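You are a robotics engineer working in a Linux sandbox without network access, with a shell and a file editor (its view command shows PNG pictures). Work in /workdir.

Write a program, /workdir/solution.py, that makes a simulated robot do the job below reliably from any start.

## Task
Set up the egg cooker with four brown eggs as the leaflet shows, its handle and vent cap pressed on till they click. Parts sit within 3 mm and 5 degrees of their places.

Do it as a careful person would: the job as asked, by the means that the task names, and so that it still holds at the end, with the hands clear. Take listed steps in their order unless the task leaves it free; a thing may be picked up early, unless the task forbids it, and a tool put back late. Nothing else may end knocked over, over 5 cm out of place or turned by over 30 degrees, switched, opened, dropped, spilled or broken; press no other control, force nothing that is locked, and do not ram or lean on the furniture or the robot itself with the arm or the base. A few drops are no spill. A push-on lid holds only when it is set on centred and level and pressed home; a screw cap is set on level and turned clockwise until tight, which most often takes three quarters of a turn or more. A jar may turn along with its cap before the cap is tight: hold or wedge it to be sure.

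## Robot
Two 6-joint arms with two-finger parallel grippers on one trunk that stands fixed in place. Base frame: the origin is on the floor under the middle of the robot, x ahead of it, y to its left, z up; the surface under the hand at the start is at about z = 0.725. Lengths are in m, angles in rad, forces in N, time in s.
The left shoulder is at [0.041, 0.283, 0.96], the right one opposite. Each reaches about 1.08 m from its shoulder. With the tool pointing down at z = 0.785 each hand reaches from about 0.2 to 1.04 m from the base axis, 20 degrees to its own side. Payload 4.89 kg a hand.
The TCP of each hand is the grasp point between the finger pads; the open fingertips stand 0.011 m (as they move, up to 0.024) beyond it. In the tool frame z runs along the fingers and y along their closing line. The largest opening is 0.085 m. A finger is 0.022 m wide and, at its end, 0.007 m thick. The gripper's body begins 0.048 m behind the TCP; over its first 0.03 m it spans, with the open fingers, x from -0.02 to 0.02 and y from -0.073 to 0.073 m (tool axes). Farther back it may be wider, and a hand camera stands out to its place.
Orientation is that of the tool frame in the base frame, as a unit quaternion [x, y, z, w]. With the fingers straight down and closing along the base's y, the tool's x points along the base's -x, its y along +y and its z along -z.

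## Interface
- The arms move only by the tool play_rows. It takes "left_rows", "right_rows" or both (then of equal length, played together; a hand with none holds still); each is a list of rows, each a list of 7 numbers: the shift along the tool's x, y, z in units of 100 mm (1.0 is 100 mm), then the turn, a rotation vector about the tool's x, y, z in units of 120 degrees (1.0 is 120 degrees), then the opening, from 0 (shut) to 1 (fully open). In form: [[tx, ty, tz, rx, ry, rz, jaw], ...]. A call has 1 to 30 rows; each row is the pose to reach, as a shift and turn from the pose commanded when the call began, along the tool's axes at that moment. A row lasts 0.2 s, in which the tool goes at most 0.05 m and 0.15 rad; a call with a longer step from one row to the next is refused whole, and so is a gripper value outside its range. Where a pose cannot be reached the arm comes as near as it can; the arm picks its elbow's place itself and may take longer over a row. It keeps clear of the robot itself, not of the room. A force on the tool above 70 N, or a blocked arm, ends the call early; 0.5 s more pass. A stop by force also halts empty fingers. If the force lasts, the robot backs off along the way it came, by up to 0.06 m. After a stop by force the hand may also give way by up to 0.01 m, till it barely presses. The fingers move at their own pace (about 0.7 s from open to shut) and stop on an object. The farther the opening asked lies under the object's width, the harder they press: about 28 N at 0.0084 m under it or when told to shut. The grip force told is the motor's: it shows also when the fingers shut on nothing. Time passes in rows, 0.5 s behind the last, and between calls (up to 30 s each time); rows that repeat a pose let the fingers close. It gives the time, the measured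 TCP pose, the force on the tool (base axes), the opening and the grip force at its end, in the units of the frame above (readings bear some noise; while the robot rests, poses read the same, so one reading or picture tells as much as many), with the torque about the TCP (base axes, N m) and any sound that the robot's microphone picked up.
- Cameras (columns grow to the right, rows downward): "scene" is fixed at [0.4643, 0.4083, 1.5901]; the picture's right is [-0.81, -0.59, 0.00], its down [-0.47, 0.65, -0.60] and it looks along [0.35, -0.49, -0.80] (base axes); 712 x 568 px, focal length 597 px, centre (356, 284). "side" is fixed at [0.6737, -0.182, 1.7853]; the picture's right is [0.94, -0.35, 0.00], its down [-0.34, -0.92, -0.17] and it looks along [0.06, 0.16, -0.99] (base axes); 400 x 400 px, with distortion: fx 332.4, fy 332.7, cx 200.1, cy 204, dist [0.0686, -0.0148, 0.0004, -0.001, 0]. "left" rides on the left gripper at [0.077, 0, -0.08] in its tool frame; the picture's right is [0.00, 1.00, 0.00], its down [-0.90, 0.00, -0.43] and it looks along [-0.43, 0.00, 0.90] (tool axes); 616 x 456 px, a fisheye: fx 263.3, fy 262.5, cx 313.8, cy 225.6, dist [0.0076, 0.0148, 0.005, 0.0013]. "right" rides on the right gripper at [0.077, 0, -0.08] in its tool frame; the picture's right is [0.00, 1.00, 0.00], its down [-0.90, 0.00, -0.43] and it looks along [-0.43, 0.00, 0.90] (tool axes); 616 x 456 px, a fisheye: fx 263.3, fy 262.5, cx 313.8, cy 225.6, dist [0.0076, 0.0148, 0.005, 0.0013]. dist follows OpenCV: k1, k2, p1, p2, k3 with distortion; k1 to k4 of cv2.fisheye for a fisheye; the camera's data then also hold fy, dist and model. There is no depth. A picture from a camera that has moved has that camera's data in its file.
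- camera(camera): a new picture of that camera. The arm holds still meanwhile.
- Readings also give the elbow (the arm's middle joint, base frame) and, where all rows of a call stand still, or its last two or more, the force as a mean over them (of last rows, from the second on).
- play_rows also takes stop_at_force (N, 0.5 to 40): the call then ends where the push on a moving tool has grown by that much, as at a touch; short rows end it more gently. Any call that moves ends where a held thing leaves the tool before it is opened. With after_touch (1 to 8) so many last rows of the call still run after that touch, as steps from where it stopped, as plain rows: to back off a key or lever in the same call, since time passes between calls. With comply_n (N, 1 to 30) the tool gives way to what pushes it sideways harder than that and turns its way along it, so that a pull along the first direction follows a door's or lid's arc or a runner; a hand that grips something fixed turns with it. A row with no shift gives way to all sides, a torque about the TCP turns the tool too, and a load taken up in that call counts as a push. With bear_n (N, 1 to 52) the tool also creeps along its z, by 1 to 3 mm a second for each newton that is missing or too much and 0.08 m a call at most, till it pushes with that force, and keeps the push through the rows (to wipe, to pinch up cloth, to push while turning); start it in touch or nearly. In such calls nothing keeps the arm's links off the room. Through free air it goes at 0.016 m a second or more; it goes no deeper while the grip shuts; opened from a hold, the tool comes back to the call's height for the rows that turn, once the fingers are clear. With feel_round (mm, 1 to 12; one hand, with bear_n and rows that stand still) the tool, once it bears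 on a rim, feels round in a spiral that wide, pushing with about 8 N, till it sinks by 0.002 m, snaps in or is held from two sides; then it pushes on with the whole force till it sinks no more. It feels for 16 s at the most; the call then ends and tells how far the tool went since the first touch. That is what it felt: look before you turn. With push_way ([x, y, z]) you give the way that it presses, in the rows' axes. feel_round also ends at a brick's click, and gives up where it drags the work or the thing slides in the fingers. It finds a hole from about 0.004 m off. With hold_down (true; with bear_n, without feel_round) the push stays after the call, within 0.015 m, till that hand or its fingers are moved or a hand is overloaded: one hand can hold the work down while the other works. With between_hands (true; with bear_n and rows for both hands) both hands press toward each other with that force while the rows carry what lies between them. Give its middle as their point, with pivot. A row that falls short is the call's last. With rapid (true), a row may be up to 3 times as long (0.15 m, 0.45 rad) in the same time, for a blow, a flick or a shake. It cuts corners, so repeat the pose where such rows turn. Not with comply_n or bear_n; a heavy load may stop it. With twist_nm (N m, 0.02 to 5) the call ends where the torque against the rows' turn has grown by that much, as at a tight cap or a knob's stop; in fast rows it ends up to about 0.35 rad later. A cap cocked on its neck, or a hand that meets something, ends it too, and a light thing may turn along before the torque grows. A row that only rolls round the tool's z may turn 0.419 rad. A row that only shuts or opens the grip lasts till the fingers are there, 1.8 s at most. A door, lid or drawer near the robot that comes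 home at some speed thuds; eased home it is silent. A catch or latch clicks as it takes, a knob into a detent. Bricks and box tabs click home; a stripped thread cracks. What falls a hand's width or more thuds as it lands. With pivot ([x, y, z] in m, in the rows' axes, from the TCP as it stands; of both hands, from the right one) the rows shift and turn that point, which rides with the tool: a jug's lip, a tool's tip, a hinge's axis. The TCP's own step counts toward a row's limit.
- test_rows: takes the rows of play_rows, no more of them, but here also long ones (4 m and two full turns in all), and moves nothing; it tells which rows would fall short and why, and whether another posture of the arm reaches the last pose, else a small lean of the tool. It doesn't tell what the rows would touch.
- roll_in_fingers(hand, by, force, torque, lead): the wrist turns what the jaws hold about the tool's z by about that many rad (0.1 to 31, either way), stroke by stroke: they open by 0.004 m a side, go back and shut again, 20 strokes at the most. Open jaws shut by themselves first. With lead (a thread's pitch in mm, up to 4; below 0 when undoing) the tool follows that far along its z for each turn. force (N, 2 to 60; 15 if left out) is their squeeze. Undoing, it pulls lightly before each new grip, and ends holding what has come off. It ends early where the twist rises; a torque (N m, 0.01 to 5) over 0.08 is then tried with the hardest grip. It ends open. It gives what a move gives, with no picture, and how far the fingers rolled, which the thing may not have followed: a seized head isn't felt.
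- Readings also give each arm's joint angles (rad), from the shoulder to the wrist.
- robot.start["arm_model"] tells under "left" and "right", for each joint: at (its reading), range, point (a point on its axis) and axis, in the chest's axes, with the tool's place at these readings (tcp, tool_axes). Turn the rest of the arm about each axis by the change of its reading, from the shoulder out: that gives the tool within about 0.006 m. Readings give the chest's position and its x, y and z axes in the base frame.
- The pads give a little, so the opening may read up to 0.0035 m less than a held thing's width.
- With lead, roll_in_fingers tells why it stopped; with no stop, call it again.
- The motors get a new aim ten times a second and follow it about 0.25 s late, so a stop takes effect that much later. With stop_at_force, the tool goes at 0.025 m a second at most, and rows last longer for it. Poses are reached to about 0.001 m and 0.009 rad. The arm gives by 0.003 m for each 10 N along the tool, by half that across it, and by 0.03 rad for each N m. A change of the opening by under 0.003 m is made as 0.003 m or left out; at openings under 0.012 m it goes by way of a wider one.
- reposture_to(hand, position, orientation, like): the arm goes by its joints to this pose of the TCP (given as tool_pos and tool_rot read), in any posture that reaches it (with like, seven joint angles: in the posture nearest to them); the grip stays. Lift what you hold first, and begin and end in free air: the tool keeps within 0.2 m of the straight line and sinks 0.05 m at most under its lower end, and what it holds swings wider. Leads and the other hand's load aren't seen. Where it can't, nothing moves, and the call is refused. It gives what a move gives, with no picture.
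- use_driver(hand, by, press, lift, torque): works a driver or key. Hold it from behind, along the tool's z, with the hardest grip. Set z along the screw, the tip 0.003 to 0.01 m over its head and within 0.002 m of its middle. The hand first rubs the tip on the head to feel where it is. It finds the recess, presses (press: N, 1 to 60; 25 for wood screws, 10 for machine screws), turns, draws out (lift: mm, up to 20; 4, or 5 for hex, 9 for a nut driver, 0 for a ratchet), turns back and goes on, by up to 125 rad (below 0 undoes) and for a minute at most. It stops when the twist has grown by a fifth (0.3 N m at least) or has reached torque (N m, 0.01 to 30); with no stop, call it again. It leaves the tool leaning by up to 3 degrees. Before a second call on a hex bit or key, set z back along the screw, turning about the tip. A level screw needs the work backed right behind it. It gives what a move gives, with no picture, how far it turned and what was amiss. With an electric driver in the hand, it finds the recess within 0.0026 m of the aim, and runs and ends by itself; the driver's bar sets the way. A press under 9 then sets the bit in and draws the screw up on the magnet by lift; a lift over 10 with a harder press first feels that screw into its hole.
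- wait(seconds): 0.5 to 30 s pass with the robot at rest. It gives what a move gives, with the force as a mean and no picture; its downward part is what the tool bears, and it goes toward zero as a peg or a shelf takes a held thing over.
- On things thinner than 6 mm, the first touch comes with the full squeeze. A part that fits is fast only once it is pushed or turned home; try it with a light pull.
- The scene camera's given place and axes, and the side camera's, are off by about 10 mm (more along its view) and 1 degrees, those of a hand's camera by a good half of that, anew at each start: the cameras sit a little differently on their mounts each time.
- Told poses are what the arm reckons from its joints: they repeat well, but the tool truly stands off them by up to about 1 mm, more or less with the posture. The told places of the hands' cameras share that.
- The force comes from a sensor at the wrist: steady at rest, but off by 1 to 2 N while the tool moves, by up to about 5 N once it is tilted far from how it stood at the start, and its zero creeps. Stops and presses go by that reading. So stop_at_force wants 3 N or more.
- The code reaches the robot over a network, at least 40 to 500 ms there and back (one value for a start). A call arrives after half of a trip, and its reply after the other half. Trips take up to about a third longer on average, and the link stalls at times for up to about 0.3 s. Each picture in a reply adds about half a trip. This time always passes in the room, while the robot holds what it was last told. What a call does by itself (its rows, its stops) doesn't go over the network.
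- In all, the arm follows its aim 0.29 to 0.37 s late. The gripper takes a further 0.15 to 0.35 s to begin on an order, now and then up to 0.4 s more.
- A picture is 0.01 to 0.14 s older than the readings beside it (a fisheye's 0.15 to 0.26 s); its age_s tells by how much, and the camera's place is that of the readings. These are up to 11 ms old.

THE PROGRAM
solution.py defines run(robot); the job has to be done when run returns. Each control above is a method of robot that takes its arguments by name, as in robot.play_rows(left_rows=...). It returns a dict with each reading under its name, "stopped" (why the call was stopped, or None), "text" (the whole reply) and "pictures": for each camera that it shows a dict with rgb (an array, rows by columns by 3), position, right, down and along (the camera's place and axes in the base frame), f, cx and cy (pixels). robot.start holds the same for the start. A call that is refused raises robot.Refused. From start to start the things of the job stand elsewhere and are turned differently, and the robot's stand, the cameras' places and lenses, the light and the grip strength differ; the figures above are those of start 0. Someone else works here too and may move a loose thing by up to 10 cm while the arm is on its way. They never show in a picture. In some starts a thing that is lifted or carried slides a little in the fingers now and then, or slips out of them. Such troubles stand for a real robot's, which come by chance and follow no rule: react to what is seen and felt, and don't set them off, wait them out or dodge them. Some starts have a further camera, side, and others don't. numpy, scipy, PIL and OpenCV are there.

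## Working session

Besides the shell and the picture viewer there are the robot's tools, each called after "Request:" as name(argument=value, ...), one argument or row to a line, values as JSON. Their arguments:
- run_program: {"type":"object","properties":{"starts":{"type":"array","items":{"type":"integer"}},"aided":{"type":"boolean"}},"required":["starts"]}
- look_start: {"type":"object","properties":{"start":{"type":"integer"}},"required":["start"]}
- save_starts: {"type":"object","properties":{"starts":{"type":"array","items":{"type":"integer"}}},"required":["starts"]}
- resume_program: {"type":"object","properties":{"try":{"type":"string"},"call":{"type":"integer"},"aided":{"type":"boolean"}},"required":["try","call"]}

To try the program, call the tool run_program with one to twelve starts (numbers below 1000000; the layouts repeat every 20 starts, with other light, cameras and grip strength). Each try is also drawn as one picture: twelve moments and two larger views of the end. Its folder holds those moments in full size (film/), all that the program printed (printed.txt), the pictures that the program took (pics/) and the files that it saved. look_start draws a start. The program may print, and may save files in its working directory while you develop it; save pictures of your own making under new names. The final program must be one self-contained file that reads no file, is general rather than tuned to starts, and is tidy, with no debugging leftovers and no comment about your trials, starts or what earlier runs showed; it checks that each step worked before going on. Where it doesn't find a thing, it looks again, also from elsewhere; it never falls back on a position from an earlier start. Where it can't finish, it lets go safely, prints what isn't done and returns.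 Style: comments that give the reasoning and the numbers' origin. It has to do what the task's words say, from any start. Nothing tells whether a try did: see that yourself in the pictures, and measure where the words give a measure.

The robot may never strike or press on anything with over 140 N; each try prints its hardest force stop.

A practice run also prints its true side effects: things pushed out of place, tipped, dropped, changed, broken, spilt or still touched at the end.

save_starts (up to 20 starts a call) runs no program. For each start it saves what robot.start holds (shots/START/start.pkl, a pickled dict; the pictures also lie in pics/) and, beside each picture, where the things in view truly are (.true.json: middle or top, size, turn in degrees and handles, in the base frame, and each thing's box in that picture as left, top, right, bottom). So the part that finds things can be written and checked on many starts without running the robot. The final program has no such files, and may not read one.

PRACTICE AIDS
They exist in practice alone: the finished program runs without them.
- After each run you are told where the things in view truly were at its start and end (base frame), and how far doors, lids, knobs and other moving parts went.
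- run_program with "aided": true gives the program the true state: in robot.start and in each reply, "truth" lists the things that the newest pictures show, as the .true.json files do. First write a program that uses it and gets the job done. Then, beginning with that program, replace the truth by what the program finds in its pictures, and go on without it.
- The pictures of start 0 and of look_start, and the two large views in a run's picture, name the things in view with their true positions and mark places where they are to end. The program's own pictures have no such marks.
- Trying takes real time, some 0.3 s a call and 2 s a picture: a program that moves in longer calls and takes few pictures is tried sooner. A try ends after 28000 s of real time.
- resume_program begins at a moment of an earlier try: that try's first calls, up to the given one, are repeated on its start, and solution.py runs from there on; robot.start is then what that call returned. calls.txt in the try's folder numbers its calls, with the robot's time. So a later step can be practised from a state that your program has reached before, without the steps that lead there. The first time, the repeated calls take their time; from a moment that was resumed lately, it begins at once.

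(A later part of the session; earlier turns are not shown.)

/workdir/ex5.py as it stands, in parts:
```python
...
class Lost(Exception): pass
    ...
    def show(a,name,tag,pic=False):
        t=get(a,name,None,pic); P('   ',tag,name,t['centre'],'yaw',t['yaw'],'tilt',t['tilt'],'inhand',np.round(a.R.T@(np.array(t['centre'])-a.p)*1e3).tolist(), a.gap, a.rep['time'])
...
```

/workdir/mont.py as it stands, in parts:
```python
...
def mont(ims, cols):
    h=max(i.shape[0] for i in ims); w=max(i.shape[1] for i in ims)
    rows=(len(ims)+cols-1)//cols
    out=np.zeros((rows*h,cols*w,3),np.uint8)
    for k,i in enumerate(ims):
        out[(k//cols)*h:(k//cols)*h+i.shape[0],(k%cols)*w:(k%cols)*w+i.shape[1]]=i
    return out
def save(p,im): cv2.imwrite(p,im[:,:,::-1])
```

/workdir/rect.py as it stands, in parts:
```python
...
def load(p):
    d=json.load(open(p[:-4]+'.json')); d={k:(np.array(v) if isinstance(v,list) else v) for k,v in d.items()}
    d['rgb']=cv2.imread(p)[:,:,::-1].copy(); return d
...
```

```bash
cd /workdir && cat mont.py rect.py cal1.py && ls runs && ls runs/009_start14 && cat slides.py
```

```text
import pickle, numpy as np, cv2, sys
def mont(ims, cols):
    h=max(i.shape[0] for i in ims); w=max(i.shape[1] for i in ims)
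    rows=(len(ims)+cols-1)//cols
    out=np.zeros((rows*h,cols*w,3),np.uint8)
    for k,i in enumerate(ims):
        out[(k//cols)*h:(k//cols)*h+i.shape[0],(k%cols)*w:(k%cols)*w+i.shape[1]]=i
    return out
def save(p,im): cv2.imwrite(p,im[:,:,::-1])
import numpy as np, cv2, json, glob
from mont import *
def load(p):
    d=json.load(open(p[:-4]+'.json')); d={k:(np.array(v) if isinstance(v,list) else v) for k,v in d.items()}
    d['rgb']=cv2.imread(p)[:,:,::-1].copy(); return d
def proj(c,P):
    M=np.array([c['right'],c['down'],c['along']]); q=(P-c['position'])@M.T
    r=np.hypot(q[...,0],q[...,1]); 
    if c.get('model')=='fisheye':
        th=np.arctan2(r,q[...,2]); k=c['dist']; t2=th*th
        s=th*(1+t2*(k[0]+t2*(k[1]+t2*(k[2]+t2*k[3]))))/np.maximum(r,1e-12)
    else: s=1/q[...,2]
    return np.stack([c['cx']+c['f']*q[...,0]*s,c['cy']+c.get('fy',c['f'])*q[...,1]*s],-1)
def plane(c,o,ex,ey,w,h,res):
    X,Y=np.meshgrid((np.arange(w)-w/2)*res,(np.arange(h)-h/2)*res)
    uv=proj(c,np.array(o)+X[...,None]*np.array(ex)+Y[...,None]*np.array(ey)).astype(np.float32)
    return cv2.remap(c['rgb'],uv[...,0],uv[...,1],cv2.INTER_CUBIC)
from rect import *
import sys
from scipy.optimize import least_squares
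from scipy.spatial.transform import Rotation as Rot
from scipy import ndimage as ndi
def corr(c,x):
    M=np.array([c['right'],c['down'],c['along']]); u,_,vt=np.linalg.svd(M); M=u@vt
    d=dict(c); d['position']=c['position']+x[:3]@M
    M=Rot.from_rotvec(x[3:6]).as_matrix().T@M
    d['right'],d['down'],d['along']=M; return d
def dots(c):
    g=c['rgb'][:,:,1].astype(np.float32); g=np.log(g+10)
    r=cv2.GaussianBlur(g,(0,0),4.5)-cv2.GaussianBlur(g,(0,0),2.2)
    mx=(r==ndi.maximum_filter(r,7))&(r>0.06)
    rgb=cv2.GaussianBlur(c['rgb'].astype(np.float32),(0,0),5)
    mx&=(rgb[...,1]>rgb[...,0]*1.2)
    out=[]
    for v,u in zip(*np.nonzero(mx)):
        if 2<u<612 and 2<v<452:
            H=np.array([[r[v,u+1]+r[v,u-1]-2*r[v,u],(r[v+1,u+1]+r[v-1,u-1]-r[v+1,u-1]-r[v-1,u+1])/4],[0,r[v+1,u]+r[v-1,u]-2*r[v,u]]]);H[1,0]=H[0,1]
            e=np.linalg.eigvalsh(H)
            if e[1]<0 and e[0]/e[1]<3:
                d=-np.linalg.solve(H,[(r[v,u+1]-r[v,u-1])/2,(r[v+1,u]-r[v-1,u])/2]); out.append((u+d[0],v+d[1]))
    return np.array(out)
if __name__=='__main__':
  for run in ('004_start9','004_start15'):
    L=pickle.load(open(f'runs/{run}/log.pkl','rb'))
    V=[e for e in L if e['tag']=='egg rack']
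    t=[t for t in V[0]['truth'] if t['name']=='egg rack'][0]
    D=[dots(e['pic']) for e in V]
    def model(x):
        a=x[9]+np.arange(4)*np.pi/2
        return np.array([[x[6]+r*np.cos(b),x[7]+r*np.sin(b),x[8]] for b in a for r in x[10:14]])
    x=np.r_[np.zeros(6),t['centre'][:2],0.737,np.radians(t['yaw']),0.02,0.045,0.054,0.063]
    # initial match: per view shift search
    M=[]
    for e,d in zip(V,D):
        best=None
        for dx in np.arange(-.012,.0121,.002):
          for dy in np.arange(-.012,.0121,.002):
           for dz in (-.008,-.004,0,.004,.008):
            uv=proj(e['pic'],model(x)+[dx,dy,dz]); dd=np.linalg.norm(uv[:,None]-d[None],axis=2)
            s=np.exp(-(dd.min(1)/4)**2).sum()
            if best is None or s>best[0]: best=(s,dd)
        dd=best[1]; k=np.nonzero(dd.min(1)<5)[0]; M.append((k,d[dd.argmin(1)[k]]))
    def res(x): return np.concatenate([(proj(corr(e['pic'],x),model(x)[k])-uv).ravel() for e,(k,uv) in zip(V,M)])
    s=least_squares(res,x,loss='soft_l1',f_scale=0.5,x_scale=0.001); x=s.x
    print(run,t,'\n',np.round(x[:3]*1e3,2),np.round(np.degrees(x[3:6]),2),np.round(x[6:9],4),np.degrees(x[9]),np.round(x[10:]*1e3,2))
    for e,(k,uv) in zip(V,M):
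        r=proj(corr(e['pic'],x),model(x)[k])-uv; print(len(k),np.round(np.median(r,0),2),np.round(np.median(abs(r-np.median(r,0))),2))
    np.save(f'runs/{run}/calL.npy',x)
002_start0
003_start15
003_start9
004_start15
004_start9
005_start8
006_start9
007_start1
007_start2
008_start10
008_start11
008_start13
008_start17
008_start18
008_start3
008_start4
008_start5
008_start6
008_start7
009_start12
009_start14
009_start16
009_start19
009_start20
009_start21
009_start22
009_start23
009_start24
009_start25
009_start4
009_start6
calls.txt
film
film.png
log.pkl
pics
printed.txt
solution.py
trace.txt
import re,glob,sys,ast,numpy as np
for f in sorted(glob.glob(sys.argv[1]+'/trace.txt')):
    prev=None
    for l in open(f):
        m=re.match(r'\s+(gripped|carry|touch|pressed|placed)(?: \[[^]]*\])? (\D+) (\[.*?\]) yaw (\S+) tilt (\S+) inhand (\[.*?\]) (\S+) (\S+)',l)
        if not m: continue
        cur=(m[1],m[2],np.array(ast.literal_eval(m[6])),int(m[5]),l.strip())
        if m[1]=='placed':
            if cur[3]>1: print(f[5:16],'TILT',l.strip())
            continue
        if m[1]!='gripped' and prev and (np.abs(cur[2]-prev[2]).max()>1.5 or abs(cur[3]-prev[3])>1): print(f[5:16],prev[4],'\n    ->',cur[4])
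        prev=cur
```

View /workdir/start0/pics/000_scene.png

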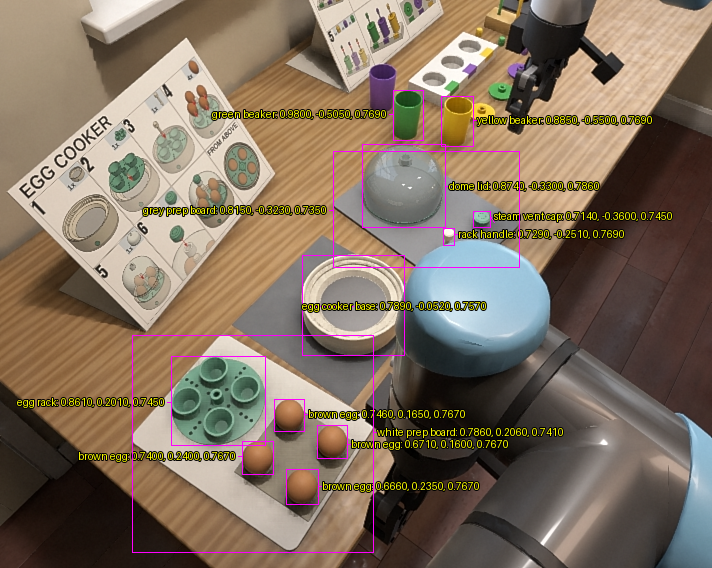

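```bash
cd /workdir && cat > show.py <<'E'
import sys,pickle
from mont import *
L=pickle.load(open(sys.argv[1]+'/log.pkl','rb'))
for i,e in enumerate(L): print(i,e['tag'],e['side'],np.round(e['p'],3),e['gap'])
if len(sys.argv)>2:
    idx=eval(sys.argv[2]); ims=[]
    for i in idx:
        im=L[i]['pic']['rgb'].copy(); cv2.putText(im,f"{i} {L[i]['tag']}",(5,20),0,0.6,(255,0,0),2); ims.append(im)
    save('v/show.png',mont(ims,3))
E
python3 show.py runs/009_start21 'range(0,12)'; cat runs/009_start21/trace.txt | cut -c1-200 | head -30
```

```text
0 over right [ 0.6  -0.35  1.  ] 0.0853
1 egg cooker base left [ 0.818 -0.038  0.87 ] 0.0
2 egg cooker base left [ 0.657 -0.035  0.84 ] 0.0
3 egg rack left [0.881 0.204 0.85 ] 0.026
4 egg rack left [0.881 0.205 0.84 ] 0.026
5 egg rack left [0.881 0.205 0.82 ] 0.026
6 pre egg rack left [0.881 0.205 0.763] 0.026
7 egg cooker base left [ 0.787 -0.036  0.838] 0.018
8 over left [ 0.787 -0.035  0.821] 0.018
9 egg rack right [ 0.6  -0.35  1.  ] 0.0853
10 egg rack right [ 0.788 -0.035  0.888] 0.0853
11 egg rack right [ 0.788 -0.036  0.87 ] 0.0853
12 egg rack right [ 0.788 -0.035  0.85 ] 0.0853
13 rack handle right [ 0.677 -0.216  0.86 ] 0.04
14 pre rack handle right [ 0.678 -0.218  0.809] 0.04
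15 egg rack right [ 0.788 -0.035  0.889] 0.0188
16 over right [ 0.788 -0.036  0.877] 0.0188
17 rack handle right [ 0.788 -0.036  0.891] 0.04
18 egg rack left [0.648 0.25  0.93 ] 0.026
19 brown egg left [0.77  0.266 0.91 ] 0.058
20 pre brown egg left [0.77  0.266 0.782] 0.058
21 brown egg left [ 0.823 -0.063  0.908] 0.0413
22 over left [ 0.824 -0.063  0.838] 0.0413
23 brown egg left [0.762 0.192 0.91 ] 0.058
24 pre brown egg left [0.76  0.191 0.782] 0.058
25 brown egg left [ 0.817 -0.001  0.907] 0.0413
26 over left [ 0.817 -0.003  0.837] 0.0413
27 brown egg left [0.695 0.275 0.909] 0.0584
28 pre brown egg left [0.696 0.275 0.782] 0.0584
29 brown egg left [ 0.761 -0.07   0.907] 0.0413
30 over left [ 0.761 -0.071  0.837] 0.0413
31 brown egg left [0.686 0.2   0.911] 0.058
32 pre brown egg left [0.688 0.2   0.783] 0.058
33 brown egg left [ 0.754 -0.008  0.907] 0.0413
34 over left [ 0.755 -0.008  0.837] 0.0413
35 dome lid right [ 0.826 -0.293  0.91 ] 0.05
36 pre dome lid right [ 0.826 -0.292  0.849] 0.05
37 egg cooker base right [ 0.787 -0.035  0.981] 0.0248
38 over right [ 0.786 -0.035  0.912] 0.0248
39 dome lid right [ 0.786 -0.035  0.938] 0.05
40 steam vent cap right [ 0.668 -0.327  0.93 ] 0.05
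41 pre steam vent cap right [ 0.668 -0.326  0.767] 0.05
42 dome lid right [ 0.785 -0.034  0.93 ] 0.032
43 over right [ 0.787 -0.035  0.923] 0.032
44 steam vent cap right [ 0.787 -0.036  0.945] 0.0504
    base egg cooker base [0.787, -0.035, 0.757] yaw -84.0 tilt 0 inhand [-130.0, -1.0, 83.0] 0.0 13.8
grip 31.4 [880.8, 204.7, 763.4] F [0.2, -1.1, -0.5] 0.018 38.9  
    gripped egg rack [0.881, 0.205, 0.745] yaw -97.0 tilt 0 inhand [-0.0, 0.0, 18.0] 0.018 31.4
    carry egg rack [0.881, 0.205, 0.82] yaw -97.0 tilt 0 inhand [-1.0, 0.0, 19.0] 0.018 34.4
    carry egg rack [0.787, -0.035, 0.82] yaw -84.0 tilt 0 inhand [0.0, 0.0, 18.0] 0.018 37.2
    carry egg rack [0.788, -0.035, 0.803] yaw -84.0 tilt 0 inhand [-1.0, 0.0, 18.0] 0.018 38.6
touch 41.9 [787.5, -35.3, 805.6] F [0.3, -0.7, 0.3] 0.018 38.3 STOP 
    touch egg rack [0.788, -0.035, 0.787] yaw -84.0 tilt 0 inhand [-1.0, 0.0, 19.0] 0.018 41.9
    placed egg rack [0.788, -0.035, 0.787] yaw -84.0 tilt 0 inhand [-1.0, -0.0, 78.0] 0.026 44.5
    base egg cooker base [0.787, -0.035, 0.757] yaw -84.0 tilt 0 inhand [0.0, -0.0, 108.0] 0.026 44.5
grip 63.9 [678.1, -217.9, 809.3] F [-0.3, 0.4, 0.7] 0.0188 38.9  
    gripped rack handle [0.678, -0.217, 0.769] yaw -96.0 tilt 1 inhand [0.0, 1.0, 40.0] 0.0188 63.9
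    carry rack handle [0.678, -0.216, 0.848] yaw -96.0 tilt 1 inhand [0.0, 1.0, 40.0] 0.0188 66.9
    carry rack handle [0.788, -0.034, 0.849] yaw -96.0 tilt 1 inhand [-0.0, 1.0, 40.0] 0.0188 69.5
    carry rack handle [0.789, -0.036, 0.837] yaw -96.0 tilt 1 inhand [-1.0, -0.0, 40.0] 0.0188 70.9
touch 73.7 [788.6, -35.9, 864.6] F [0.0, -0.6, 1.1] 0.0188 38.5 STOP 
    touch rack handle [0.789, -0.035, 0.824] yaw -96.0 tilt 1 inhand [-0.0, 1.0, 41.0] 0.0188 73.7
press 14 75.5 [788.8, -35.7, 864.1] F [-0.3, -0.2, 14.2] 0.0188 38.8  
    pressed rack handle [0.789, -0.035, 0.824] yaw -97.0 tilt 1 inhand [0.0, 0.0, 40.0] 0.0188 75.5
press 22 77.3 [788.3, -35.4, 862.9] F [-3.8, 0.0, 21.6] 0.0188 38.8  ['heard: snap']
    pressed rack handle [0.789, -0.035, 0.823] yaw -97.0 tilt 0 inhand [-1.0, 0.0, 40.0] 0.0188 77.3
    placed rack handle [0.789, -0.035, 0.823] yaw -97.0 tilt 0 inhand [-1.0, 1.0, 68.0] 0.04 80.4
    rack egg rack [0.789, -0.035, 0.787] yaw -84.0 tilt 0 inhand [-1.0, 0.0, 104.0] 0.04 80.4
grip 91.2 [769.6, 265.8, 782.9] F [0.0, -0.6, 2.5] 0.0413 23.5  
    gripped brown egg [0.77, 0.266, 0.767] yaw -97.0 tilt 0 inhand [-0.0, 0.0, 16.0] 0.0413 91.2
    carry brown egg [0.77, 0.266, 0.891] yaw -97.0 tilt 0 inhand [0.0, 1.0, 16.0] 0.0413 95.4
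    carry brown egg [0.823, -0.063, 0.892] yaw -136.0 tilt 0 inhand [-0.0, 0.0, 16.0] 0.0413 98.8
    carry brown egg [0.824, -0.063, 0.822] yaw -136.0 tilt 0 inhand [-0.0, 0.0, 16.0] 0.0413 100.8
touch 103.7 [823.2, -63.0, 825.2] F [0.1, -0.5, 0.1] 0.0413 23.6 STOP 
    touch brown egg [0.824, -0.063, 0.809] yaw -136.0 tilt 0 inhand [-1.0, 1.0, 16.0] 0.0413 103.7
```

View /workdir/v/show.png

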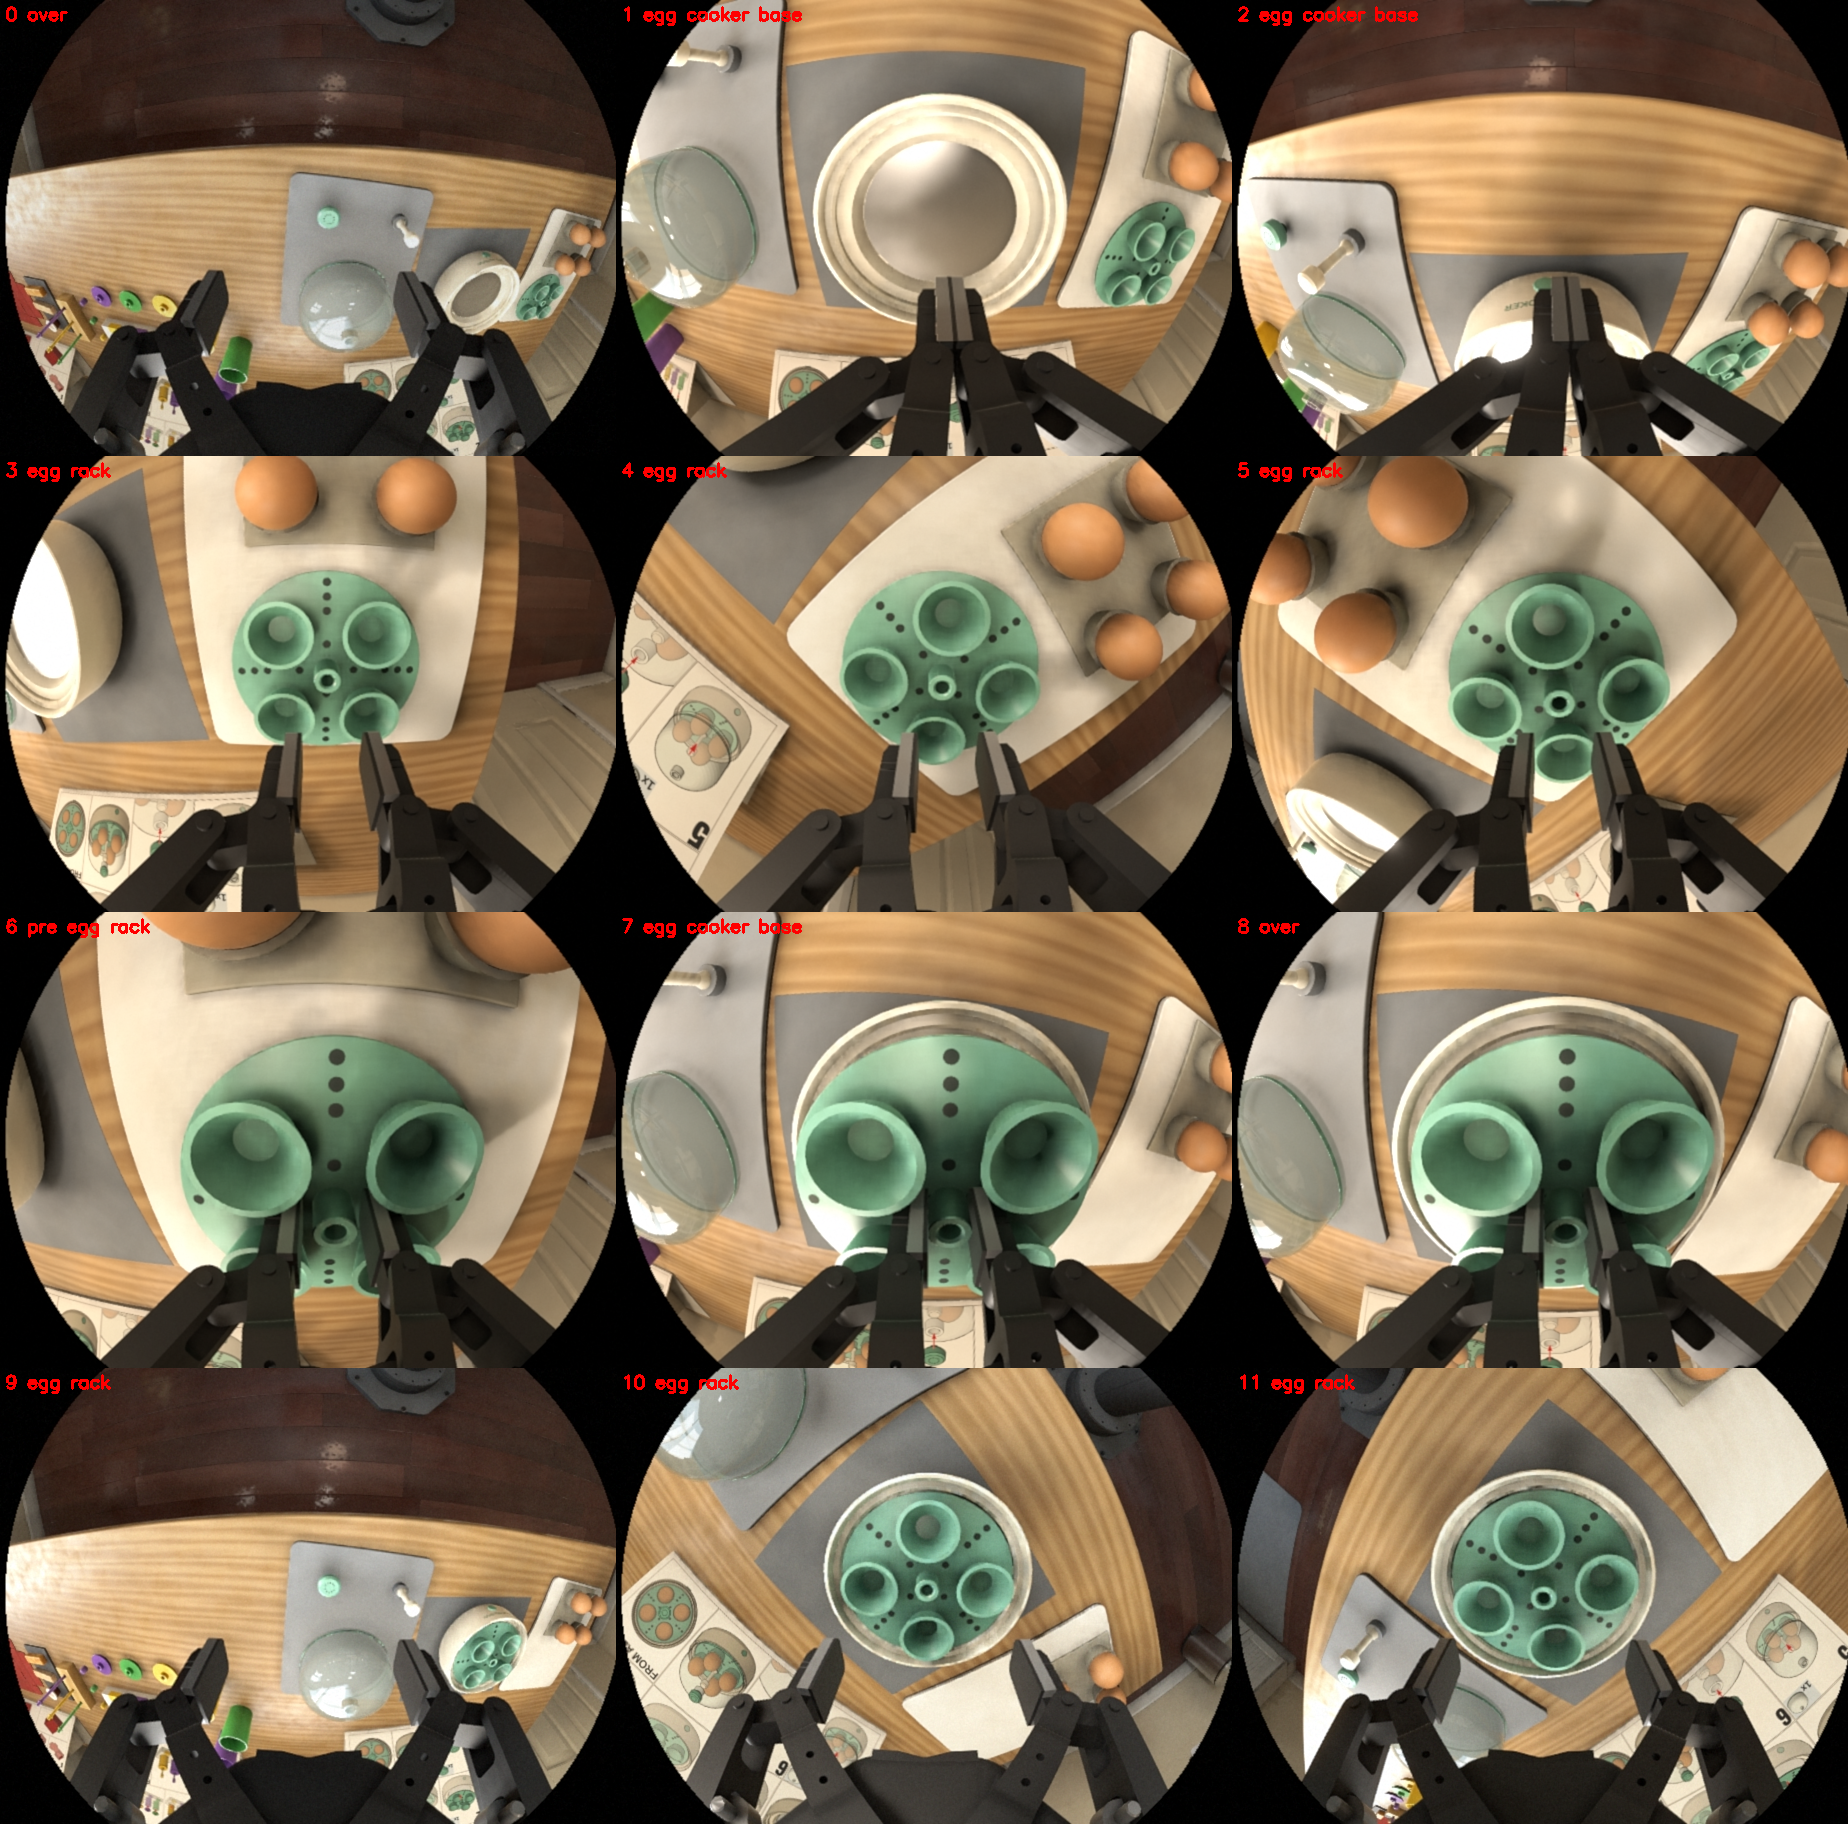

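```bash
cd /workdir && python3 show.py runs/009_start21 '[12,13,14,15,16,17,19,20,21,22,31,34]' >/dev/null; cp v/show.png v/show2.png; python3 show.py runs/009_start21 '[35,36,37,38,39,40,41,42,43,44]' >/dev/null; cp v/show.png v/show3.png;  python3 show.py runs/009_start21 'range(12)' >/dev/null
```

```text
(no output)
```

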